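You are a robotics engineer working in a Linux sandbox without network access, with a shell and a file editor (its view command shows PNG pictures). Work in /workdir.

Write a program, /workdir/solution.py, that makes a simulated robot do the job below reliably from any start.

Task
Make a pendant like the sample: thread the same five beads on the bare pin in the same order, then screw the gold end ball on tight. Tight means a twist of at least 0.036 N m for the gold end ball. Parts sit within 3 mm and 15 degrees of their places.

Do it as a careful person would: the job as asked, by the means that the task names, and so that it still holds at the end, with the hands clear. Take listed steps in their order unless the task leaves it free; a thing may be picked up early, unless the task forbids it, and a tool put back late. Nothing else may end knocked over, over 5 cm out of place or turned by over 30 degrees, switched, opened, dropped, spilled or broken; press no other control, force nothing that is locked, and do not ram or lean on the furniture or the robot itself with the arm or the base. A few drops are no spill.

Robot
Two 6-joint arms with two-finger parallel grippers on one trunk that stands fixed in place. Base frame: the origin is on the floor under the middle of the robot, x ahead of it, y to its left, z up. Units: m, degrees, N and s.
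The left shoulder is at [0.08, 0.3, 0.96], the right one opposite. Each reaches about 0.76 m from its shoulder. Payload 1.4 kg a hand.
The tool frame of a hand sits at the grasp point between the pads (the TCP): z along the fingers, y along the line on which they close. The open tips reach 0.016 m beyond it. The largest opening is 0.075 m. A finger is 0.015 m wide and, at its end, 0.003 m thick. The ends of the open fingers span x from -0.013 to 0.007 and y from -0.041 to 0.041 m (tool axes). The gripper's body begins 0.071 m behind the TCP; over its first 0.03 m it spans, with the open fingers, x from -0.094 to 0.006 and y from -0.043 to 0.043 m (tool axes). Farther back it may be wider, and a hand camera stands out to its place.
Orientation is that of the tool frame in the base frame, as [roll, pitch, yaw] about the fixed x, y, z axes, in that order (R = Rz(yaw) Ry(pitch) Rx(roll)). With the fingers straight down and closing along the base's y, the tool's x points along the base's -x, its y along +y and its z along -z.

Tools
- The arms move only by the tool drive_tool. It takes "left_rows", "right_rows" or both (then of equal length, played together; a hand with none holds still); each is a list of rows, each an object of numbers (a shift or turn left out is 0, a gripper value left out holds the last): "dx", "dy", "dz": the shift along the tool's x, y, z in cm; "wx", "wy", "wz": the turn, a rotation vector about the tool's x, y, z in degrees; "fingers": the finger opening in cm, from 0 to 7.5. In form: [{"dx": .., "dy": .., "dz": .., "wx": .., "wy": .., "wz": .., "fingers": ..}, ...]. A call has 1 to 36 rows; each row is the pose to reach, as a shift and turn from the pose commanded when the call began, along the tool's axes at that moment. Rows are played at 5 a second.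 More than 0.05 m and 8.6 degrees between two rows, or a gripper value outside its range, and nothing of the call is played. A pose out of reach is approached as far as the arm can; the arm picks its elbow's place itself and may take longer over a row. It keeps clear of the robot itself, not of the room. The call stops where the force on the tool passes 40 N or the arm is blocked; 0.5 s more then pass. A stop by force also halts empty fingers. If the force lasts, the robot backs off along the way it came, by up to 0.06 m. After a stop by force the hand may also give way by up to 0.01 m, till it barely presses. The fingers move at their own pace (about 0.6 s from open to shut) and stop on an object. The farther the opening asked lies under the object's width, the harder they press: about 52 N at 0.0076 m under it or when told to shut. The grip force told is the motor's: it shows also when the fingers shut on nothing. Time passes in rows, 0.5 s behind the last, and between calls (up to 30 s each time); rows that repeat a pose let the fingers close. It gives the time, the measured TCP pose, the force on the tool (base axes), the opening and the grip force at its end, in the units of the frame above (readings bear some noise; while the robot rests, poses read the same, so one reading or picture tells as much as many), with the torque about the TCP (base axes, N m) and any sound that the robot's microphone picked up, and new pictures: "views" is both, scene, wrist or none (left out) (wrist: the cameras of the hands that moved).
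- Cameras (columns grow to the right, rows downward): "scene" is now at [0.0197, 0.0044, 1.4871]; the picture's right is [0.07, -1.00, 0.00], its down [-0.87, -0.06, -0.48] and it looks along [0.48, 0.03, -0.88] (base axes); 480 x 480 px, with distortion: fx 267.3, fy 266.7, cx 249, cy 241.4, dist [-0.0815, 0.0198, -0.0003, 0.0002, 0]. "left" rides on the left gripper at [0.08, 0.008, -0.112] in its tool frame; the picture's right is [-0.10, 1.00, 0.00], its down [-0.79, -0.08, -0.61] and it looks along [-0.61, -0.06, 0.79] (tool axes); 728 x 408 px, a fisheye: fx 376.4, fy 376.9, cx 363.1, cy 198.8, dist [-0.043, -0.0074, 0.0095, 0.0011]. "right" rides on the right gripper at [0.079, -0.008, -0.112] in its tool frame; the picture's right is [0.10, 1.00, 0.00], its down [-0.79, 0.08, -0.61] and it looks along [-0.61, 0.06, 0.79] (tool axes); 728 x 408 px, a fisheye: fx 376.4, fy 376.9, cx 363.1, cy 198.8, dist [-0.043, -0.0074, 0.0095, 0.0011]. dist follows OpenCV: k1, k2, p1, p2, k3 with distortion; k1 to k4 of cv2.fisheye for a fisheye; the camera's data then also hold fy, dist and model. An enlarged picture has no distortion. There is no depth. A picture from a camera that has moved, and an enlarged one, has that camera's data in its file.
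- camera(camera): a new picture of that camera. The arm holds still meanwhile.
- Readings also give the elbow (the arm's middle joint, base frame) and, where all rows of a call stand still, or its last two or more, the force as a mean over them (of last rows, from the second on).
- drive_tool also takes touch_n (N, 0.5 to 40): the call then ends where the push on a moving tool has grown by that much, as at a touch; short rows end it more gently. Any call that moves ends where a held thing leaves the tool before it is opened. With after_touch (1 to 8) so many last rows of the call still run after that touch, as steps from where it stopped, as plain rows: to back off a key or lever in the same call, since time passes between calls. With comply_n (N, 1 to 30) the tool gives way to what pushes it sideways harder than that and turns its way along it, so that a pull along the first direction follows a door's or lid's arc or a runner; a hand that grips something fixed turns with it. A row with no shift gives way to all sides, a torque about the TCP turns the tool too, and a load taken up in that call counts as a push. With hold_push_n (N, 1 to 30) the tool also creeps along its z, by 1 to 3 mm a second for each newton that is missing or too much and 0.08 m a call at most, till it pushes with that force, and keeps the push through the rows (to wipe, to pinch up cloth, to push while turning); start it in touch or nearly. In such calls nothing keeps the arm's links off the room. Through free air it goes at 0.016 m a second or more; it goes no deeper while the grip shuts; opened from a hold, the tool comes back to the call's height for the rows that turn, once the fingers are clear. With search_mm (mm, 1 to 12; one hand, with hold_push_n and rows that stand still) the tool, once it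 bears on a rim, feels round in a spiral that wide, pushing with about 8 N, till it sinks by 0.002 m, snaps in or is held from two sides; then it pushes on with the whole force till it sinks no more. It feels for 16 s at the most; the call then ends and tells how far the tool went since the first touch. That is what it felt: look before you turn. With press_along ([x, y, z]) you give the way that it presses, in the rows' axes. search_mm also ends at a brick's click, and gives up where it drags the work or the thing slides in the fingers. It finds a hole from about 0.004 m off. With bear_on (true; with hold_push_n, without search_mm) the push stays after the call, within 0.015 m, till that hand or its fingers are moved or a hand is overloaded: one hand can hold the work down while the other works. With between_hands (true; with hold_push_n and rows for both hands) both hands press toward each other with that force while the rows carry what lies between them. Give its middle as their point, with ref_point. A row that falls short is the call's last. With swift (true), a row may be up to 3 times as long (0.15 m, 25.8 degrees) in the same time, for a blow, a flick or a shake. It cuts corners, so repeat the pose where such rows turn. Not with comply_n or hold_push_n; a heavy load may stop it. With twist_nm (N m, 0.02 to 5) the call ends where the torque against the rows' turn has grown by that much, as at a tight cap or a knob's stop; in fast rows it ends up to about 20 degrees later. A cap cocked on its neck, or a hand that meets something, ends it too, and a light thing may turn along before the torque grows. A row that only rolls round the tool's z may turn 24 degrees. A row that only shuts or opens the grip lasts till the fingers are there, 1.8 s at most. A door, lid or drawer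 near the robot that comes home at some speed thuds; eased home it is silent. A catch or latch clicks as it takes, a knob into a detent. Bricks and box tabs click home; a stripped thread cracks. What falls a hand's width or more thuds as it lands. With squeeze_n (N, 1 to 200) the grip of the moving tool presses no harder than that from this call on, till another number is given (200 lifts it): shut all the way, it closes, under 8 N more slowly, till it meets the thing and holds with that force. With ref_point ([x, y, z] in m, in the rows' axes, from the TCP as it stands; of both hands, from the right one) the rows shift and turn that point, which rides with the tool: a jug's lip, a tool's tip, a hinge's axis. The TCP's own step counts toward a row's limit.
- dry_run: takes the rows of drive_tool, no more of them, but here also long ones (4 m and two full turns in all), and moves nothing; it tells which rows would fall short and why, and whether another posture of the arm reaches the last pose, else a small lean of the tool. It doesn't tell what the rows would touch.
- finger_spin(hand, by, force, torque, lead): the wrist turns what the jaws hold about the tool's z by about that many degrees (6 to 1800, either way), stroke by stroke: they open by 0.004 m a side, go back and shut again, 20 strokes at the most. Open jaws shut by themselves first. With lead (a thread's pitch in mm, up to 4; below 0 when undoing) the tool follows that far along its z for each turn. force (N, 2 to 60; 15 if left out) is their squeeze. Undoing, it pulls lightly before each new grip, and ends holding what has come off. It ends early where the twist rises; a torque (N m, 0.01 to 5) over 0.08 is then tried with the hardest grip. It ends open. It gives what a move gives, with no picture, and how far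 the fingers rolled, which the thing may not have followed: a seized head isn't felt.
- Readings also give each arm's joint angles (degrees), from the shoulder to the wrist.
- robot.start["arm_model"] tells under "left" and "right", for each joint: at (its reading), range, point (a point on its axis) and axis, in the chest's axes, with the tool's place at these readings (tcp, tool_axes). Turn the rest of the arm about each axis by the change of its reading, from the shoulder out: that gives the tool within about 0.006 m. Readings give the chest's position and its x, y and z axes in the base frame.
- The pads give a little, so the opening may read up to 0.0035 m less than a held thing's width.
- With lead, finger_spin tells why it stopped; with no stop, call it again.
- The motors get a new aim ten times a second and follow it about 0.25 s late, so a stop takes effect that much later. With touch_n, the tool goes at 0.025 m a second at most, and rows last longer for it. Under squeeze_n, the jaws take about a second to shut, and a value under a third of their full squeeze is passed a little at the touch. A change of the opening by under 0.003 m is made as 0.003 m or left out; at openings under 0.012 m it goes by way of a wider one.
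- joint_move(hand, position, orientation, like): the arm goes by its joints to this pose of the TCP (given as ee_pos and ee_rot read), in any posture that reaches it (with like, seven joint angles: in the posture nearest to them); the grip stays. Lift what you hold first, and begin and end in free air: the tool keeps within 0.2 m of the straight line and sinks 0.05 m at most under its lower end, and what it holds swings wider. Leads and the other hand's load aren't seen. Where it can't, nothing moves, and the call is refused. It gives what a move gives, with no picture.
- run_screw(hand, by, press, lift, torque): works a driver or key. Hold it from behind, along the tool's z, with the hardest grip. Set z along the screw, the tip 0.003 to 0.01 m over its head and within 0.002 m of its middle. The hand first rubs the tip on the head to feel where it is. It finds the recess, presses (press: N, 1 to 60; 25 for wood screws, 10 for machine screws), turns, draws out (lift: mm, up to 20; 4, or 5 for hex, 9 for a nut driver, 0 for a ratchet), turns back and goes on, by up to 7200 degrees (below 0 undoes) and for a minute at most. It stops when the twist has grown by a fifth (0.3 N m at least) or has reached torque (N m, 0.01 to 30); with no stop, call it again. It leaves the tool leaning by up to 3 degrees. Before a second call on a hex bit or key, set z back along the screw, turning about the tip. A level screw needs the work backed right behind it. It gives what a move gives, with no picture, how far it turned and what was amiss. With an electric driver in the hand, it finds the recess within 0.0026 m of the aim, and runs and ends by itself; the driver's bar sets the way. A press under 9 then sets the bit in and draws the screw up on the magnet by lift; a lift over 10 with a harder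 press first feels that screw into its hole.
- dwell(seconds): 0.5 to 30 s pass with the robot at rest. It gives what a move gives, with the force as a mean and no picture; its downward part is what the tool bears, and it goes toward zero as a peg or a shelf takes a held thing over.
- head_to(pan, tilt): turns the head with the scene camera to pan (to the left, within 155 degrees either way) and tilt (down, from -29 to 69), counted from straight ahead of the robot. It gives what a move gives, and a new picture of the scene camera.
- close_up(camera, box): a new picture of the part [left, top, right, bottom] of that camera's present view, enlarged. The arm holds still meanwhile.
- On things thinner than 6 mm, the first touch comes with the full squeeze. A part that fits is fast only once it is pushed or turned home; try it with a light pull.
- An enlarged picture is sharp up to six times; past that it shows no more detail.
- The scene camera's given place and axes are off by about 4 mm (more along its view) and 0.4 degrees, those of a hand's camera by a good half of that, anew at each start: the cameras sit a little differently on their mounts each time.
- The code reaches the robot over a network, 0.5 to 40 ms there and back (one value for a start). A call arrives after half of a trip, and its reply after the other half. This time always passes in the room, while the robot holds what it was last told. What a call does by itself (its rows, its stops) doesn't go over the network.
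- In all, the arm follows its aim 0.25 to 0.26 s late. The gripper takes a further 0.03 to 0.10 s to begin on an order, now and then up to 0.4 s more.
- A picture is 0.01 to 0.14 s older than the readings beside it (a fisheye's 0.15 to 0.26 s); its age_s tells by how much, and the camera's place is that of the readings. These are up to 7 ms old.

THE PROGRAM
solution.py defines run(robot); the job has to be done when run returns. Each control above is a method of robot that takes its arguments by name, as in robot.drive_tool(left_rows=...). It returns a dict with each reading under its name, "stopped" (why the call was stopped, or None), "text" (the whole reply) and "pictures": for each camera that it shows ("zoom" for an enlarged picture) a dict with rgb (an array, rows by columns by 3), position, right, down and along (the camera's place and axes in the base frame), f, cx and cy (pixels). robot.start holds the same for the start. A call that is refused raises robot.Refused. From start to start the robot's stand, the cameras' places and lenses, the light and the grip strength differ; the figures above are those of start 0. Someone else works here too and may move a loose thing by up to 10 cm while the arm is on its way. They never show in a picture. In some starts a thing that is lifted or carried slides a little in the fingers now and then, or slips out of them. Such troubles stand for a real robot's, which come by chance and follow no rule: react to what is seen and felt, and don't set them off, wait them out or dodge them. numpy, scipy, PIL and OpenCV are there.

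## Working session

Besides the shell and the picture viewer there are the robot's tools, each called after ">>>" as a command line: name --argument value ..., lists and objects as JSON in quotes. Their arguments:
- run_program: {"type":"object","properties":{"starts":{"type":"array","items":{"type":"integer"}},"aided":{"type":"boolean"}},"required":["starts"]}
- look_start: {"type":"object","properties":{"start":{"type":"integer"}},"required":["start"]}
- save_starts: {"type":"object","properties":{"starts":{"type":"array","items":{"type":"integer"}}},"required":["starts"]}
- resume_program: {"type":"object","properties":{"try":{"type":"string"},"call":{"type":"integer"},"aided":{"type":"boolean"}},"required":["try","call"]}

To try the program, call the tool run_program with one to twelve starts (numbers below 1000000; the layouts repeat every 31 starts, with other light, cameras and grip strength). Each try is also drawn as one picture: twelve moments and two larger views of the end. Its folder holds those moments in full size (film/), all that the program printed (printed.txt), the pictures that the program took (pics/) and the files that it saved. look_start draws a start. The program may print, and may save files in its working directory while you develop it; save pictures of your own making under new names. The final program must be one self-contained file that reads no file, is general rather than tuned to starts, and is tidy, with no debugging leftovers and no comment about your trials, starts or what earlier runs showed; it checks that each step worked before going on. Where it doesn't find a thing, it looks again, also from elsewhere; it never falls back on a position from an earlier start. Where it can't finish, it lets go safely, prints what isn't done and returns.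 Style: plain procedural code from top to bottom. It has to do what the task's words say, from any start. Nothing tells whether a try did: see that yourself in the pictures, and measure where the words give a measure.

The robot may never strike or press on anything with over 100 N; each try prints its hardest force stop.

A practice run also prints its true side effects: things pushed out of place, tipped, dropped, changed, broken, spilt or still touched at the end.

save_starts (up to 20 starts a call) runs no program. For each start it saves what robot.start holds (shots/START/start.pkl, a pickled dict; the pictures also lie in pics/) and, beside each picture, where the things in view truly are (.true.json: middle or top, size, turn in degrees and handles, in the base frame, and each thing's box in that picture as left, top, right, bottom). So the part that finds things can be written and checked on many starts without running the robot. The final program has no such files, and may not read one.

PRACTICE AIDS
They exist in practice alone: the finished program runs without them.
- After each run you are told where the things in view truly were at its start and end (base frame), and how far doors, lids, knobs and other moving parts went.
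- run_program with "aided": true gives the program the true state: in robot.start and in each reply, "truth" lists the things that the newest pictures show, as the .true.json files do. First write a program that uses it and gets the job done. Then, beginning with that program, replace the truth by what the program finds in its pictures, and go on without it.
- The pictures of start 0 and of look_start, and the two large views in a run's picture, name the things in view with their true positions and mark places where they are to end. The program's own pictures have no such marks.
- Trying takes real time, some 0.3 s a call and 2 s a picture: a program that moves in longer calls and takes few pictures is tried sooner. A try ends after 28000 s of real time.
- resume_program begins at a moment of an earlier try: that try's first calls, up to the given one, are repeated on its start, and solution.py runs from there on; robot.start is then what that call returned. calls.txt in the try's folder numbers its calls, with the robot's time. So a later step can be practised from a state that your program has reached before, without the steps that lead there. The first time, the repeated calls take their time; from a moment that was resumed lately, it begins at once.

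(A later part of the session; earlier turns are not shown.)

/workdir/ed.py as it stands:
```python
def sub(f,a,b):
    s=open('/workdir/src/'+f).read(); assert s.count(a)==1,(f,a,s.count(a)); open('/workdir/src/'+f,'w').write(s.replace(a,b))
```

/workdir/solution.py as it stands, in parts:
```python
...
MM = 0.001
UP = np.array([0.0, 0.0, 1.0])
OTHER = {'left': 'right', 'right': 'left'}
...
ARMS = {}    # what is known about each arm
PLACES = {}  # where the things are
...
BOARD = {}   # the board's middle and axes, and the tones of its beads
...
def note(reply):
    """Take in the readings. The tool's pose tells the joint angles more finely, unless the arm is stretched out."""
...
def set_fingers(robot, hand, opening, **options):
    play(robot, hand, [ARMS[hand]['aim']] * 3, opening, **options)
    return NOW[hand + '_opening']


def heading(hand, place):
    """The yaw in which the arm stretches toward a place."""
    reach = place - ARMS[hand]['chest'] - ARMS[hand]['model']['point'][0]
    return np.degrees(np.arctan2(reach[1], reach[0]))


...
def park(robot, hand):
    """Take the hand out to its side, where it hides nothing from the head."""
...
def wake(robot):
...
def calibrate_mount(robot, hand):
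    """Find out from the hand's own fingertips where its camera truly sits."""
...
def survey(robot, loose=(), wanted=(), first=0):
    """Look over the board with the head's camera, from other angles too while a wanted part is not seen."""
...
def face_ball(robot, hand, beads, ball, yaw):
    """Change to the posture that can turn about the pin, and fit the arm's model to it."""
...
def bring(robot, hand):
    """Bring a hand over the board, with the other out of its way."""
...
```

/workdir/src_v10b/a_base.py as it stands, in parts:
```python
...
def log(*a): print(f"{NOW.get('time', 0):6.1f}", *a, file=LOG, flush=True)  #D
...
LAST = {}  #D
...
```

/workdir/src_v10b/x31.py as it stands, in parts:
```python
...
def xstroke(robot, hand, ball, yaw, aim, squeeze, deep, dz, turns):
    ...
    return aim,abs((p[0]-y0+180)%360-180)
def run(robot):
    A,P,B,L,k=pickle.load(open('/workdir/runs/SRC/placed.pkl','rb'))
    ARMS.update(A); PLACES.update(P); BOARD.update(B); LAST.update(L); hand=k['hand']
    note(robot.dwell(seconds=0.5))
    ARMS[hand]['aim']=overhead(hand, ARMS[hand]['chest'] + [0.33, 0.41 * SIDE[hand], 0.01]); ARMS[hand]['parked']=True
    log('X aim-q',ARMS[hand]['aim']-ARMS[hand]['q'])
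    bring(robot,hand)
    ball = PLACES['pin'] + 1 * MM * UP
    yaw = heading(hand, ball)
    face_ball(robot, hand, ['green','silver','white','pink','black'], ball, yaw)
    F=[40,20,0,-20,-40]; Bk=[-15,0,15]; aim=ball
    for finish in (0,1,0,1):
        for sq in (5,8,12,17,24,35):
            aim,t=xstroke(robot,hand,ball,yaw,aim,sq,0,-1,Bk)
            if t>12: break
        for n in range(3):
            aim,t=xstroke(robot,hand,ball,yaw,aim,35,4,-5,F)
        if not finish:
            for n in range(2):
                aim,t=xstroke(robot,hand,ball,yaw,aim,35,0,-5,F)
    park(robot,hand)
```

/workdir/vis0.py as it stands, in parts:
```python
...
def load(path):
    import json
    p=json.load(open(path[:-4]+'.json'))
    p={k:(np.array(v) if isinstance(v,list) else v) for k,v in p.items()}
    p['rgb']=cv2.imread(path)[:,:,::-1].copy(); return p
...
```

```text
truly, at the end (base frame, m): green glass bead middle [0.377, -0.05, 0.841], turned -102.0 degrees; fluted silver bead middle [0.376, -0.05, 0.851], turned -94.0 degrees; white pearl bead middle [0.377, -0.05, 0.862], turned -108.0 degrees; pink glass bead middle [0.376, -0.05, 0.874], turned -126.0 degrees; black glass bead middle [0.377, -0.05, 0.884], turned -124.0 degrees; gold end ball middle [0.376, -0.05, 0.895], turned 27.0 degrees; sample pendant middle [0.426, -0.185, 0.861], turned -90.0 degrees; terminal enter key middle [0.551, -0.224, 0.827], slid to -0.0 (shut 0.0, open 0.002); red glass bead middle [0.326, -0.114, 0.823], turned -90.0 degrees; terminal zero key middle [0.551, -0.2, 0.827], slid to -0.0 (shut 0.0, open 0.002); terminal nine key middle [0.572, -0.224, 0.827], slid to -0.0 (shut 0.0, open 0.002); terminal eight key middle [0.572, -0.2, 0.827], slid to -0.0 (shut 0.0, open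 0.002); terminal six key middle [0.593, -0.224, 0.827], slid to -0.0 (shut 0.0, open 0.002); terminal clear key middle [0.551, -0.176, 0.827], slid to -0.0 (shut 0.0, open 0.002); terminal five key middle [0.593, -0.2, 0.827], slid to -0.0 (shut 0.0, open 0.002); terminal seven key middle [0.572, -0.176, 0.827], slid to -0.0 (shut 0.0, open 0.002)
truly, parts that move: terminal enter key slides from 0 (shut) to 2 (open) mm: -0 at the start, -0 to -0 on the way, -0 at the end; terminal zero key slides from 0 (shut) to 2 (open) mm: -0 at the start, -0 to -0 on the way, -0 at the end; terminal nine key slides from 0 (shut) to 2 (open) mm: -0 at the start, -0 to -0 on the way, -0 at the end; terminal clear key slides from 0 (shut) to 2 (open) mm: -0 at the start, -0 to -0 on the way, -0 at the end; terminal eight key slides from 0 (shut) to 2 (open) mm: -0 at the start, -0 to -0 on the way, -0 at the end; terminal six key slides from 0 (shut) to 2 (open) mm: -0 at the start, -0 to -0 on the way, -0 at the end; terminal seven key slides from 0 (shut) to 2 (open) mm: -0 at the start, -0 to -0 on the way, -0 at the end; packing drawer slides from 0 (shut) to 280 (open) mm: 0 at the start, 0 to 0 on the way, 0 at the end
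The gold ball holds against a twist of 0.11 N m.
Done: green, silver, white, pink, black and the gold ball, screwed tight.

start 600016: the program ran to its end; ended at 910 s after 588 calls; force stops 0; side effects: none; picture: runs/079_start600016/film.png
truly, at the start (base frame, m): green glass bead middle [0.455, 0.16, 0.824], turned -90.0 degrees; fluted silver bead middle [0.375, -0.06, 0.823], turned -90.0 degrees; white pearl bead middle [0.38, 0.205, 0.825], turned -90.0 degrees; pink glass bead middle [0.455, 0.205, 0.824], turned -90.0 degrees; black glass bead middle [0.38, 0.115, 0.823], turned -90.0 degrees; gold end ball middle [0.375, -0.105, 0.826], turned -90.0 degrees; blue glass bead middle [0.38, 0.16, 0.824], turned -90.0 degrees; packing drawer middle [0.503, 0.3, 0.699], slid to 0.0 (shut 0.0, open 0.28); sample pendant middle [0.475, -0.085, 0.861], turned -90.0 degrees; bare pendant pin middle [0.425, 0.05, 0.857], turned -90.0 degrees; bead board middle [0.425, 0.05, 0.816], turned -90.0 degrees; terminal enter key middle [0.601, -0.124, 0.827], slid to -0.0 (shut 0.0, open 0.002); terminal nine key middle [0.622, -0.124, 0.827], slid to -0.0 (shut 0.0, open 0.002); terminal zero key middle [0.601, -0.1, 0.827], slid to -0.0 (shut 0.0, open 0.002); red glass bead middle [0.375, -0.015, 0.823], turned -90.0 degrees; terminal eight key middle [0.622, -0.1, 0.827], slid to -0.0 (shut 0.0, open 0.002)
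truly, at the end (base frame, m): green glass bead middle [0.426, 0.05, 0.841], turned -104.0 degrees; fluted silver bead middle [0.427, 0.05, 0.851], turned -89.0 degrees; white pearl bead middle [0.427, 0.05, 0.862], turned -126.0 degrees; pink glass bead middle [0.427, 0.05, 0.874], turned -162.0 degrees; black glass bead middle [0.426, 0.049, 0.884], turned 175.0 degrees; gold end ball middle [0.426, 0.05, 0.895], turned 4.0 degrees; blue glass bead middle [0.382, 0.16, 0.824], turned -90.0 degrees; packing drawer middle [0.503, 0.3, 0.699], slid to 0.0 (shut 0.0, open 0.28); sample pendant middle [0.475, -0.085, 0.861], turned -90.0 degrees; bare pendant pin middle [0.426, 0.05, 0.857], turned -92.0 degrees; bead board middle [0.426, 0.05, 0.816], turned -90.0 degrees; terminal enter key middle [0.601, -0.124, 0.827], slid to -0.0 (shut 0.0, open 0.002); red glass bead middle [0.376, -0.015, 0.823], turned -90.0 degrees; terminal nine key middle [0.622, -0.124, 0.827], slid to -0.0 (shut 0.0, open 0.002); terminal zero key middle [0.601, -0.1, 0.827], slid to -0.0 (shut 0.0, open 0.002)
truly, parts that move: packing drawer slides from 0 (shut) to 280 (open) mm: 0 at the start, 0 to 0 on the way, 0 at the end; terminal enter key slides from 0 (shut) to 2 (open) mm: -0 at the start, -0 to -0 on the way, -0 at the end; terminal nine key slides from 0 (shut) to 2 (open) mm: -0 at the start, -0 to -0 on the way, -0 at the end; terminal zero key slides from 0 (shut) to 2 (open) mm: -0 at the start, -0 to -0 on the way, -0 at the end; terminal eight key slides from 0 (shut) to 2 (open) mm: -0 at the start, -0 to -0 on the way, -0 at the end; terminal six key slides from 0 (shut) to 2 (open) mm: -0 at the start, -0 to -0 on the way, -0 at the end; terminal clear key slides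 from 0 (shut) to 2 (open) mm: -0 at the start, -0 to -0 on the way, -0 at the end; terminal five key slides from 0 (shut) to 2 (open) mm: -0 at the start, -0 to -0 on the way, -0 at the end
The gold ball holds against a twist of 0.13 N m.
Done: green, silver, white, pink, black and the gold ball, screwed tight.

start 610002: the program ran to its end; ended at 994 s after 623 calls; force stops 0; side effects: none; picture: runs/079_start610002/film.png
truly, at the start (base frame, m): green glass bead middle [0.405, 0.06, 0.824], turned -90.0 degrees; fluted silver bead middle [0.325, -0.16, 0.823], turned -90.0 degrees; white pearl bead middle [0.33, 0.105, 0.825], turned -90.0 degrees; pink glass bead middle [0.405, 0.105, 0.824], turned -90.0 degrees; black glass bead middle [0.33, 0.015, 0.823], turned -90.0 degrees; gold end ball middle [0.325, -0.205, 0.826], turned -90.0 degrees; sample pendant middle [0.425, -0.185, 0.861], turned -90.0 degrees; terminal enter key middle [0.551, -0.224, 0.827], slid to -0.0 (shut 0.0, open 0.002); terminal zero key middle [0.551, -0.2, 0.827], slid to -0.0 (shut 0.0, open 0.002); terminal nine key middle [0.572, -0.224, 0.827], slid to -0.0 (shut 0.0, open 0.002); terminal clear key middle [0.551, -0.176, 0.827], slid to -0.0 (shut 0.0, open 0.002); red glass bead middle [0.325, -0.115, 0.823], turned -90.0 degrees; terminal eight key middle [0.572, -0.2, 0.827], slid to -0.0 (shut 0.0, open 0.002); terminal six key middle [0.593, -0.224, 0.827], slid to -0.0 (shut 0.0, open 0.002); packing drawer middle [0.453, 0.2, 0.699], slid to 0.0 (shut 0.0, open 0.28); terminal seven key middle [0.572, -0.176, 0.827], slid to -0.0 (shut 0.0, open 0.002)
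truly, at the end (base frame, m): green glass bead middle [0.376, -0.05, 0.841], turned 146.0 degrees; fluted silver bead middle [0.375, -0.049, 0.851], turned 101.0 degrees; white pearl bead middle [0.376, -0.05, 0.862], turned 54.0 degrees; pink glass bead middle [0.376, -0.05, 0.874], turned -18.0 degrees; black glass bead middle [0.376, -0.049, 0.884], turned 156.0 degrees; gold end ball middle [0.375, -0.05, 0.895], turned -1.0 degrees; sample pendant middle [0.425, -0.185, 0.861], turned -90.0 degrees; terminal enter key middle [0.551, -0.224, 0.827], slid to -0.0 (shut 0.0, open 0.002); red glass bead middle [0.325, -0.115, 0.823], turned -90.0 degrees; terminal zero key middle [0.551, -0.2, 0.827], slid to -0.0 (shut 0.0, open 0.002); terminal nine key middle [0.572, -0.224, 0.827], slid to -0.0 (shut 0.0, open 0.002); terminal eight key middle [0.572, -0.2, 0.827], slid to -0.0 (shut 0.0, open 0.002); terminal clear key middle [0.551, -0.176, 0.827], slid to -0.0 (shut 0.0, open 0.002); terminal six key middle [0.593, -0.224, 0.827], slid to -0.0 (shut 0.0, open 0.002); terminal seven key middle [0.572, -0.176, 0.827], slid to -0.0 (shut 0.0, open 0.002); terminal five key middle [0.593, -0.2, 0.827], slid to -0.0 (shut 0.0, open 0.002)
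truly, parts that move: terminal enter key slides from 0 (shut) to 2 (open) mm: -0 at the start, -0 to -0 on the way, -0 at the end; terminal zero key slides from 0 (shut) to 2 (open) mm: -0 at the start, -0 to -0 on the way, -0 at the end; terminal nine key slides from 0 (shut) to 2 (open) mm: -0 at the start, -0 to -0 on the way, -0 at the end; terminal clear key slides from 0 (shut) to 2 (open) mm: -0 at the start, -0 to -0 on the way, -0 at the end; terminal eight key slides from 0 (shut) to 2 (open) mm: -0 at the start, -0 to -0 on the way, -0 at the end; terminal six key slides from 0 (shut) to 2 (open) mm: -0 at the start, -0 to -0 on the way, -0 at the end; packing drawer slides from 0 (shut) to 280 (open) mm: 0 at the start, 0 to 0 on the way, 0 at the end; terminal seven key slides from 0 (shut) to 2 (open) mm: -0 at the start, -0 to -0 on the way, -0 at the end
The gold ball holds against a twist of 0.11 N m.
Done: green, silver, white, pink, black and the gold ball, screwed tight.

start 630019: the program ran to its end; ended at 1017 s after 650 calls; force stops 0; side effects: none; picture: runs/079_start630019/film.png
truly, at the start (base frame, m): green glass bead middle [0.405, 0.06, 0.824], turned -90.0 degrees; fluted silver bead middle [0.325, -0.16, 0.823], turned -90.0 degrees; white pearl bead middle [0.33, 0.105, 0.825], turned -90.0 degrees; pink glass bead middle [0.405, 0.105, 0.824], turned -90.0 degrees; black glass bead middle [0.33, 0.015, 0.823], turned -90.0 degrees; gold end ball middle [0.325, -0.205, 0.826], turned -90.0 degrees; sample pendant middle [0.425, -0.185, 0.861], turned -90.0 degrees; terminal enter key middle [0.551, -0.224, 0.827], slid to -0.0 (shut 0.0, open 0.002); terminal zero key middle [0.551, -0.2, 0.827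], slid to -0.0 (shut 0.0, open 0.002); terminal nine key middle [0.572, -0.224, 0.827], slid to -0.0 (shut 0.0, open 0.002); terminal clear key middle [0.551, -0.176, 0.827], slid to -0.0 (shut 0.0, open 0.002); terminal eight key middle [0.572, -0.2, 0.827], slid to -0.0 (shut 0.0, open 0.002); red glass bead middle [0.325, -0.115, 0.823], turned -90.0 degrees; terminal six key middle [0.593, -0.224, 0.827], slid to -0.0 (shut 0.0, open 0.002); packing drawer middle [0.453, 0.2, 0.699], slid to 0.0 (shut 0.0, open 0.28); terminal seven key middle [0.572, -0.176, 0.827], slid to -0.0 (shut 0.0, open 0.002)
truly, at the end (base frame, m): green glass bead middle [0.376, -0.049, 0.841], turned -171.0 degrees; fluted silver bead middle [0.376, -0.049, 0.851], turned 152.0 degrees; white pearl bead middle [0.376, -0.05, 0.862], turned 95.0 degrees; pink glass bead middle [0.376, -0.05, 0.874], turned 22.0 degrees; black glass bead middle [0.376, -0.049, 0.884], turned -53.0 degrees; gold end ball middle [0.376, -0.05, 0.895], turned 9.0 degrees; sample pendant middle [0.425, -0.185, 0.861], turned -90.0 degrees; terminal enter key middle [0.551, -0.224, 0.827], slid to -0.0 (shut 0.0, open 0.002); red glass bead middle [0.326, -0.115, 0.823], turned -90.0 degrees; terminal zero key middle [0.551, -0.2, 0.827], slid to -0.0 (shut 0.0, open 0.002); terminal nine key middle [0.572, -0.224, 0.827], slid to -0.0 (shut 0.0, open 0.002); terminal eight key middle [0.572, -0.2, 0.827], slid to -0.0 (shut 0.0, open 0.002); terminal clear key middle [0.551, -0.176, 0.827], slid to -0.0 (shut 0.0, open 0.002); terminal six key middle [0.593, -0.224, 0.827], slid to -0.0 (shut 0.0, open 0.002); terminal seven key middle [0.572, -0.176, 0.827], slid to -0.0 (shut 0.0, open 0.002); terminal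 five key middle [0.593, -0.2, 0.827], slid to -0.0 (shut 0.0, open 0.002)
truly, parts that move: terminal enter key slides from 0 (shut) to 2 (open) mm: -0 at the start, -0 to -0 on the way, -0 at the end; terminal zero key slides from 0 (shut) to 2 (open) mm: -0 at the start, -0 to -0 on the way, -0 at the end; terminal nine key slides from 0 (shut) to 2 (open) mm: -0 at the start, -0 to -0 on the way, -0 at the end; terminal clear key slides from 0 (shut) to 2 (open) mm: -0 at the start, -0 to -0 on the way, -0 at the end; terminal eight key slides from 0 (shut) to 2 (open) mm: -0 at the start, -0 to -0 on the way, -0 at the end; terminal six key slides from 0 (shut) to 2 (open) mm: -0 at the start, -0 to -0 on the way, -0 at the end; packing drawer slides from 0 (shut) to 280 (open) mm: 0 at the start, 0 to 0 on the way, 0 at the end; terminal seven key slides from 0 (shut) to 2 (open) mm: -0 at the start, -0 to -0 on the way, -0 at the end
The gold ball holds against a twist of 0.12 N m.
Done: green, silver, white, pink, black and the gold ball, screwed tight.

start 610016: the program ran to its end; ended at 984 s after 610 calls; force stops 0; side effects: none; picture: runs/079_start610016/film.png
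truly, at the start (base frame, m): green glass bead middle [0.505, 0.11, 0.824], turned -90.0 degrees; fluted silver bead middle [0.425, -0.11, 0.823], turned -90.0 degrees; white pearl bead middle [0.43, 0.155, 0.825], turned -90.0 degrees; pink glass bead middle [0.505, 0.155, 0.824], turned -90.0 degrees; black glass bead middle [0.43, 0.065, 0.823], turned -90.0 degrees; gold end ball middle [0.425, -0.155, 0.826], turned -90.0 degrees; blue glass bead middle [0.43, 0.11, 0.824], turned -90.0 degrees; sample pendant middle [0.525, -0.135, 0.861], turned -90.0 degrees; packing drawer middle [0.553, 0.25, 0.699], slid to 0.0 (shut 0.0, open 0.28); red glass bead middle [0.425, -0.065, 0.823], turned -90.0 degrees; terminal enter key middle [0.651, -0.174, 0.827], slid to -0.0 (shut 0.0, open 0.002); terminal zero key middle [0.651, -0.15, 0.827], slid to -0.0 (shut 0.0, open 0.002); terminal nine key middle [0.672, -0.174, 0.827], slid to -0.0 (shut 0.0, open 0.002); bare pendant pin middle [0.475, 0.0, 0.857], turned -90.0 degrees; terminal clear key middle [0.651, -0.126, 0.827], slid to -0.0 (shut 0.0, open 0.002); bead board middle [0.475, 0.0, 0.816], turned -90.0 degrees
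truly, at the end (base frame, m): green glass bead middle [0.476, 0.0, 0.841], turned -113.0 degrees; fluted silver bead middle [0.477, 0.001, 0.851], turned -120.0 degrees; white pearl bead middle [0.477, 0.001, 0.862], turned -156.0 degrees; pink glass bead middle [0.477, 0.001, 0.874], turned 168.0 degrees; black glass bead middle [0.476, 0.001, 0.884], turned -133.0 degrees; gold end ball middle [0.476, 0.0, 0.895], turned -58.0 degrees; sample pendant middle [0.526, -0.135, 0.861], turned -90.0 degrees; blue glass bead middle [0.432, 0.111, 0.824], turned -90.0 degrees; red glass bead middle [0.426, -0.064, 0.823], turned -90.0 degrees; packing drawer middle [0.553, 0.25, 0.699], slid to 0.0 (shut 0.0, open 0.28); terminal enter key middle [0.651, -0.174, 0.827], slid to -0.0 (shut 0.0, open 0.002); terminal zero key middle [0.651, -0.15, 0.827], slid to -0.0 (shut 0.0, open 0.002); terminal nine key middle [0.672, -0.174, 0.827], slid to -0.0 (shut 0.0, open 0.002); terminal clear key middle [0.651, -0.126, 0.827], slid to -0.0 (shut 0.0, open 0.002); terminal eight key middle [0.672, -0.15, 0.827], slid to -0.0 (shut 0.0, open 0.002)
truly, parts that move: packing drawer slides from 0 (shut) to 280 (open) mm: 0 at the start, 0 to 0 on the way, 0 at the end; terminal enter key slides from 0 (shut) to 2 (open) mm: -0 at the start, -0 to -0 on the way, -0 at the end; terminal zero key slides from 0 (shut) to 2 (open) mm: -0 at the start, -0 to -0 on the way, -0 at the end; terminal nine key slides from 0 (shut) to 2 (open) mm: -0 at the start, -0 to -0 on the way, -0 at the end; terminal clear key slides from 0 (shut) to 2 (open) mm: -0 at the start, -0 to -0 on the way, -0 at the end; terminal eight key slides from 0 (shut) to 2 (open) mm: -0 at the start, -0 to -0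 on the way, -0 at the end; terminal six key slides from 0 (shut) to 2 (open) mm: -0 at the start, -0 to -0 on the way, -0 at the end; terminal seven key slides from 0 (shut) to 2 (open) mm: -0 at the start, -0 to -0 on the way, -0 at the end
The gold ball holds against a twist of 0.12 N m.
Done: green, silver, white, pink, black and the gold ball, screwed tight.

start 630013: the program ran to its end; ended at 1007 s after 633 calls; force stops 0; side effects: none; picture: runs/079_start630013/film.png
truly, at the start (base frame, m): green glass bead middle [0.455, 0.11, 0.824], turned -90.0 degrees; fluted silver bead middle [0.375, -0.11, 0.823], turned -90.0 degrees; white pearl bead middle [0.38, 0.155, 0.825], turned -90.0 degrees; pink glass bead middle [0.455, 0.155, 0.824], turned -90.0 degrees; black glass bead middle [0.38, 0.065, 0.823], turned -90.0 degrees; gold end ball middle [0.375, -0.155, 0.826], turned -90.0 degrees; sample pendant middle [0.475, -0.135, 0.861], turned -90.0 degrees; blue glass bead middle [0.38, 0.11, 0.824], turned -90.0 degrees; packing drawer middle [0.503, 0.25, 0.699], slid to 0.0 (shut 0.0, open 0.28); red glass bead middle [0.375, -0.065, 0.823], turned -90.0 degrees; terminal enter key middle [0.601, -0.174, 0.827], slid to -0.0 (shut 0.0, open 0.002); terminal zero key middle [0.601, -0.15, 0.827], slid to -0.0 (shut 0.0, open 0.002); terminal nine key middle [0.622, -0.174, 0.827], slid to -0.0 (shut 0.0, open 0.002); terminal clear key middle [0.601, -0.126, 0.827], slid to -0.0 (shut 0.0, open 0.002); terminal eight key middle [0.622, -0.15, 0.827], slid to -0.0 (shut 0.0, open 0.002); terminal six key middle [0.643, -0.174, 0.827], slid to -0.0 (shut 0.0, open 0.002)
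truly, at the end (base frame, m): green glass bead middle [0.426, 0.001, 0.841], turned -97.0 degrees; fluted silver bead middle [0.426, 0.001, 0.851], turned -103.0 degrees; white pearl bead middle [0.426, 0.001, 0.862], turned -127.0 degrees; pink glass bead middle [0.426, 0.001, 0.874], turned -127.0 degrees; black glass bead middle [0.426, 0.001, 0.884], turned 39.0 degrees; gold end ball middle [0.426, 0.001, 0.895], turned -3.0 degrees; sample pendant middle [0.475, -0.135, 0.861], turned -91.0 degrees; blue glass bead middle [0.383, 0.111, 0.824], turned -91.0 degrees; packing drawer middle [0.503, 0.25, 0.699], slid to 0.0 (shut 0.0, open 0.28); red glass bead middle [0.376, -0.064, 0.823], turned -91.0 degrees; terminal enter key middle [0.601, -0.174, 0.827], slid to -0.0 (shut 0.0, open 0.002); terminal nine key middle [0.622, -0.174, 0.827], slid to -0.0 (shut 0.0, open 0.002); terminal zero key middle [0.601, -0.15, 0.827], slid to -0.0 (shut 0.0, open 0.002); terminal eight key middle [0.622, -0.15, 0.827], slid to -0.0 (shut 0.0, open 0.002); terminal six key middle [0.643, -0.174, 0.827], slid to -0.0 (shut 0.0, open 0.002); terminal clear key middle [0.601, -0.126, 0.827], slid to -0.0 (shut 0.0, open 0.002)
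truly, parts that move: packing drawer slides from 0 (shut) to 280 (open) mm: 0 at the start, 0 to 0 on the way, 0 at the end; terminal enter key slides from 0 (shut) to 2 (open) mm: -0 at the start, -0 to -0 on the way, -0 at the end; terminal zero key slides from 0 (shut) to 2 (open) mm: -0 at the start, -0 to -0 on the way, -0 at the end; terminal nine key slides from 0 (shut) to 2 (open) mm: -0 at the start, -0 to -0 on the way, -0 at the end; terminal clear key slides from 0 (shut) to 2 (open) mm: -0 at the start, -0 to -0 on the way, -0 at the end; terminal eight key slides from 0 (shut) to 2 (open) mm: -0 at the start, -0 to -0 on the way, -0 at the end; terminal six key slides from 0 (shut) to 2 (open) mm: -0 at the start, -0 to -0 on the way, -0 at the end; terminal seven key slides from 0 (shut) to 2 (open) mm: -0 at the start, -0 to -0 on the way, -0 at the end
The gold ball holds against a twist of 0.11 N m.
Done: green, silver, white, pink, black and the gold ball, screwed tight.
```

```bash
cd /workdir && tail -3 runs/079_start630020/calls.txt && python3 - <<'E'
s=open('src/x31.py').read()
s=s[:s.index('def run(robot):')]+'''def run(robot):
    import types
    wake(types.SimpleNamespace(start=pickle.load(open('/workdir/shots/630020/start.pkl','rb'))))
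    note(robot.dwell(seconds=0.5))
    for h in OTHER:
        ARMS[h]['aim']=ARMS[h]['q']; ARMS[h]['parked']=True
    hand='right'
    set_fingers(robot,hand,0.034); set_fingers(robot,hand,0.034)
    log('X cal',calibrate_mount(robot,hand))
    BOARD['toward sample']=np.array([0.05,-0.135,0]); BOARD['tones']={}
    survey(robot,['red','blue'],['red','blue'])
    log('X places',{k:(v/MM).round().tolist() for k,v in PLACES.items()})
    bring(robot,hand)
    ball = PLACES['pin'] + 1 * MM * UP
    yaw = heading(hand, ball)
    face_ball(robot, hand, ['green','silver','white','pink','black'], ball, yaw)
    F=[40,20,0,-20,-40]; Bk=[-15,0,15]; aim=ball
    for sq in (5,6,8,12,17,24,35):
        aim,t=xstroke(robot,hand,ball,yaw,aim,sq,0,-1,Bk)
        if t>12: break
    for n in range(6):
        aim,t=xstroke(robot,hand,ball,yaw,aim,35,4,-5,F)
    park(robot,hand)
'''
open('src/x32.py','w').write(s)
E
head -c 900 src/x16.py; ./mk.sh x16.py x32.py
```

```text
591 948.3 s close_up
592 948.3 s close_up
593 950.8 s close_up
def truth_of(name):
    for t in NOW.get('seen truth') or []:
        if name in t['name']: return ((np.array(t['centre'])-LAST['pin'])/MM).round().astype(int).tolist(),t.get('tilt')
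def store(name,**k):
    pickle.dump((ARMS,PLACES,BOARD,LAST,k),open(name+'.pkl','wb')); log('STORED',name)
def true_pin(robot):
    T={t['name']:np.array(t['centre']) for t in robot.start.get('truth',[])}
    if 'sample pendant' in T: return np.r_[T['sample pendant'][:2]-[0.05,-0.135],0.896]
    return np.r_[(PLACES['pin'][:2]/0.025).round()*0.025,0.896]
def yaw_of(name):
    for t in NOW.get('seen truth') or []:
        if name in t['name']: return int(t.get('yaw'))
```

>>> resume_program --try "079_start630020" --call 593 --aided true

```text
start 630020: the program crashed; ended at 990 s after 21 calls; force stops 0; side effects: none; picture: runs/080_start630020/film.png
truly, at the start (base frame, m): green glass bead middle [0.555, 0.11, 0.824], turned -90.0 degrees; fluted silver bead middle [0.475, -0.11, 0.823], turned -90.0 degrees; white pearl bead middle [0.48, 0.155, 0.825], turned -90.0 degrees; pink glass bead middle [0.555, 0.155, 0.824], turned -90.0 degrees; black glass bead middle [0.48, 0.065, 0.823], turned -90.0 degrees; gold end ball middle [0.475, -0.155, 0.826], turned -90.0 degrees; blue glass bead middle [0.48, 0.11, 0.824], turned -90.0 degrees; sample pendant middle [0.575, -0.135, 0.861], turned -90.0 degrees; red glass bead middle [0.475, -0.065, 0.823], turned -90.0 degrees; packing drawer middle [0.603, 0.25, 0.699], slid to 0.0 (shut 0.0, open 0.28); bare pendant pin middle [0.525, 0.0, 0.857], turned -90.0 degrees; bead board middle [0.525, 0.0, 0.816], turned -90.0 degrees; terminal enter key middle [0.701, -0.174, 0.827], slid to -0.0 (shut 0.0, open 0.002); terminal zero key middle [0.701, -0.15, 0.827], slid to -0.0 (shut 0.0, open 0.002); terminal nine key middle [0.722, -0.174, 0.827], slid to -0.0 (shut 0.0, open 0.002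); terminal clear key middle [0.701, -0.126, 0.827], slid to -0.0 (shut 0.0, open 0.002)
truly, at the end (base frame, m): green glass bead middle [0.525, 0.001, 0.841], turned -103.0 degrees; fluted silver bead middle [0.525, 0.001, 0.851], turned -95.0 degrees; white pearl bead middle [0.525, 0.001, 0.862], turned -108.0 degrees; pink glass bead middle [0.525, 0.001, 0.874], turned -118.0 degrees; black glass bead middle [0.526, 0.0, 0.884], turned -106.0 degrees; gold end ball middle [0.525, 0.0, 0.895], turned 84.0 degrees; bare pendant pin middle [0.525, 0.0, 0.857], turned -92.0 degrees; bead board middle [0.525, 0.0, 0.816], turned -90.0 degrees; red glass bead middle [0.475, -0.065, 0.823], turned -90.0 degrees; sample pendant middle [0.575, -0.135, 0.861], turned -90.0 degrees; blue glass bead middle [0.48, 0.11, 0.824], turned -90.0 degrees; terminal clear key middle [0.701, -0.126, 0.827], slid to -0.0 (shut 0.0, open 0.002); pink gift card middle [0.73, -0.035, 0.8], turned -2.0 degrees; terminal zero key middle [0.701, -0.15, 0.827], slid to -0.0 (shut 0.0, open 0.002); terminal seven key middle [0.722, -0.126, 0.827], slid to -0.0 (shut 0.0, open 0.002); terminal enter key middle [0.701, -0.174, 0.827], slid to -0.0 (shut 0.0, open 0.002)
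truly, parts that move: packing drawer slides from 0 (shut) to 280 (open) mm: 0 at the start, 0 to 0 on the way, 0 at the end; terminal enter key slides from 0 (shut) to 2 (open) mm: -0 at the start, -0 to -0 on the way, -0 at the end; terminal zero key slides from 0 (shut) to 2 (open) mm: -0 at the start, -0 to -0 on the way, -0 at the end; terminal nine key slides from 0 (shut) to 2 (open) mm: -0 at the start, -0 to -0 on the way, -0 at the end; terminal clear key slides from 0 (shut) to 2 (open) mm: -0 at the start, -0 to -0 on the way, -0 at the end; terminal eight key slides from 0 (shut) to 2 (open) mm: -0 at the start, -0 to -0 on the way, -0 at the end; terminal seven key slides from 0 (shut) to 2 (open) mm: -0 at the start, -0 to -0 on the way, -0 at the end; pink ring box lid turns from 0 (shut) to 100 (open) degrees: -0 at the start, -0 to -0 on the way, -0 at the end
Traceback (most recent call last):
  File "solution.py", line 1326, in run
    face_ball(robot, hand, ['green','silver','white','pink','black'], ball, yaw)
    ~~~~~~~~~^^^^^^^^^^^^^^^^^^^^^^^^^^^^^^^^^^^^^^^^^^^^^^^^^^^^^^^^^^^^^^^^^^^
  File "solution.py", line 1084, in face_ball
    sightings.append(record(hand, ball, *sight_ball(robot, hand, seen, 4 * MM)))
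                                         ~~~~~~~~~~^^^^^^^^^^^^^^^^^^^^^^^^^^^
  File "solution.py", line 1070, in sight_ball
    log('   ball', round(score, 2), np.array(view_axes(pic, ball)) @ (seen - ball) / MM, truth_of('gold'), truth_of('bare'))  #D
                                                                                         ~~~~~~~~^^^^^^^^
  File "solution.py", line 1273, in truth_of
    if name in t['name']: return ((np.array(t['centre'])-LAST['pin'])/MM).round().astype(int).tolist(),t.get('tilt')
                                                         ~~~~^^^^^^^
KeyError: 'pin'
```

```bash
cd /workdir && python3 - <<'E'
from ed import sub
sub('x32.py',"    bring(robot,hand)\n","    LAST['pin']=np.array([0.525,0,0.896])\n    bring(robot,hand)\n")
E
grep -n "LAST\[" src/[a-i]_*.py src/x16.py | grep -o "LAST\['[a-z ]*'\]" | sort | uniq -c; grep " X " runs/080_start630020/dbg.txt | cut -c8-250; ./mk.sh x16.py x32.py
```

```text
      3 LAST['pin']
      2 LAST['score']
      2 LAST['size']
X cal True
X places {'pin': [519.0, -4.0, 904.0], 'sample': [569.0, -138.0, 904.0], 'red': [470.0, -69.0, 831.0], 'blue': [476.0, 106.0, 832.0]}
```

>>> resume_program --try "079_start630020" --call 593 --aided true

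```text
start 630020: the program ran to its end; ended at 1268 s after 275 calls; force stops 0; side effects: none; picture: runs/081_start630020/film.png
truly, at the start (base frame, m): green glass bead middle [0.555, 0.11, 0.824], turned -90.0 degrees; fluted silver bead middle [0.475, -0.11, 0.823], turned -90.0 degrees; white pearl bead middle [0.48, 0.155, 0.825], turned -90.0 degrees; pink glass bead middle [0.555, 0.155, 0.824], turned -90.0 degrees; black glass bead middle [0.48, 0.065, 0.823], turned -90.0 degrees; gold end ball middle [0.475, -0.155, 0.826], turned -90.0 degrees; blue glass bead middle [0.48, 0.11, 0.824], turned -90.0 degrees; sample pendant middle [0.575, -0.135, 0.861], turned -90.0 degrees; red glass bead middle [0.475, -0.065, 0.823], turned -90.0 degrees; packing drawer middle [0.603, 0.25, 0.699], slid to 0.0 (shut 0.0, open 0.28); bare pendant pin middle [0.525, 0.0, 0.857], turned -90.0 degrees; bead board middle [0.525, 0.0, 0.816], turned -90.0 degrees; terminal enter key middle [0.701, -0.174, 0.827], slid to -0.0 (shut 0.0, open 0.002); terminal zero key middle [0.701, -0.15, 0.827], slid to -0.0 (shut 0.0, open 0.002); terminal nine key middle [0.722, -0.174, 0.827], slid to -0.0 (shut 0.0, open 0.002); terminal clear key middle [0.701, -0.126, 0.827], slid to -0.0 (shut 0.0, open 0.002)
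truly, at the end (base frame, m): green glass bead middle [0.527, 0.001, 0.841], turned -101.0 degrees; fluted silver bead middle [0.527, 0.001, 0.851], turned -95.0 degrees; white pearl bead middle [0.527, 0.001, 0.862], turned -111.0 degrees; pink glass bead middle [0.527, 0.001, 0.874], turned -125.0 degrees; black glass bead middle [0.528, 0.001, 0.884], turned -112.0 degrees; gold end ball middle [0.528, 0.0, 0.895], turned -4.0 degrees; blue glass bead middle [0.482, 0.111, 0.824], turned -90.0 degrees; sample pendant middle [0.576, -0.135, 0.861], turned -90.0 degrees; red glass bead middle [0.476, -0.064, 0.823], turned -90.0 degrees; packing drawer middle [0.603, 0.25, 0.699], slid to 0.0 (shut 0.0, open 0.28)
truly, parts that move: packing drawer slides from 0 (shut) to 280 (open) mm: 0 at the start, 0 to 0 on the way, 0 at the end; terminal enter key slides from 0 (shut) to 2 (open) mm: -0 at the start, -0 to -0 on the way, -0 at the end; terminal zero key slides from 0 (shut) to 2 (open) mm: -0 at the start, -0 to -0 on the way, -0 at the end; terminal nine key slides from 0 (shut) to 2 (open) mm: -0 at the start, -0 to -0 on the way, -0 at the end; terminal clear key slides from 0 (shut) to 2 (open) mm: -0 at the start, -0 to -0 on the way, -0 at the end; terminal seven key slides from 0 (shut) to 2 (open) mm: -0 at the start, -0 to -0 on the way, -0 at the end; terminal eight key slides from 0 (shut) to 2 (open) mm: -0 at the start, -0 to -0 on the way, -0 at the end
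```

```bash
cd /workdir && cp final_v11.py solution.py && grep " X " $(ls -d runs/*_start630020 | tail -1)/dbg.txt | cut -c8-200
```

```text
X cal True
X places {'pin': [517.0, -4.0, 907.0], 'sample': [566.0, -138.0, 907.0], 'red': [468.0, -68.0, 835.0], 'blue': [473.0, 106.0, 836.0]}
X BACK 5 7.0 deep 0 dz -1 84 85/0.02/h-0.7 89/-0.08/h-1.5 88/-0.04/h-1.0 end 87 -103 -115
X BACK 6 7.7 deep 0 dz -1 87 87/-0.04/h-1.5 89/-0.08/h-1.8 88/-0.09/h-1.6 end 87 -103 -116
X BACK 8 7.2 deep 0 dz -1 87 87/0.03/h0.4 89/-0.09/h-0.5 88/-0.07/h-0.6 end 87 -103 -116
X BACK 12 10.0 deep 0 dz -1 87 87/0.01/h0.1 90/-0.04/h-0.5 89/-0.08/h-0.2 end 88 -103 -115
X BACK 17 15.6 deep 0 dz -1 88 88/0.00/h1.1 90/-0.12/h0.5 90/-0.07/h0.6 end 90 -102 -114
X BACK 24 21.0 deep 0 dz -1 90 90/0.03/h0.1 92/-0.14/h-0.0 92/-0.09/h0.2 end 90 -102 -115
X BACK 35 30.3 deep 0 dz -1 90 90/0.02/h-0.6 93/-0.23/h-0.6 94/-0.17/h-0.8 end 93 -100 -113
X fwd 35 29.1 deep 4 dz -5 93 91/0.00/h-4.3 76/0.12/h-5.6 57/0.08/h-6.5 46/0.18/h-5.3 40/0.12/h-3.5 end 40 -108 -121
X fwd 35 32.9 deep 4 dz -5 40 41/0.01/h-4.0 28/0.20/h-4.7 9/0.05/h-5.4 1/0.18/h-4.8 1/0.14/h-3.3 end 2 -111 -123
X fwd 35 30.3 deep 4 dz -5 2 3/0.02/h-4.6 -7/0.21/h-5.6 -7/0.17/h-6.0 -7/0.17/h-4.4 -7/0.19/h-3.2 end -6 -112 -125
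X fwd 35 31.9 deep 4 dz -5 -6 -6/-0.02/h-3.8 -7/0.21/h-5.4 -7/0.20/h-6.0 -7/0.24/h-4.9 -7/0.25/h-3.1 end -6 -113 -125
X fwd 35 30.7 deep 4 dz -5 -6 -5/-0.03/h-5.9 -7/0.19/h-6.9 -7/0.12/h-8.4 -7/0.20/h-7.4 -6/0.10/h-6.0 end -5 -113 -125
X fwd 35 1.1 deep 4 dz -5 -5 -5/-0.01/h-5.8 -7/0.19/h-7.0 -7/0.16/h-8.3 -7/0.21/h-7.6 -4/-0.01/h-5.3 end -4 -112 -125
```

```bash
cd /workdir && cmp solution.py runs/079_start630013/solution.py && cmp solution.py runs/078_start610020/solution.py && python3 -m py_compile solution.py && echo "identical to the tried file" && grep -nE "open\(|pickle|truth|#D" solution.py; cat runs/07[89]_*/printed.txt | sed 's/[0-9]\.[0-9]*/X/' | sort | uniq -c; cat runs/07[89]_*/printed.txt | grep -o "0\.[0-9]*" | sort -n | sed -n '1p;$p'
```

```text
identical to the tried file
     24 Done: green, silver, white, pink, black and the gold ball, screwed tight.
     24 The gold ball holds against a twist of X N m.
0.07
0.18
```

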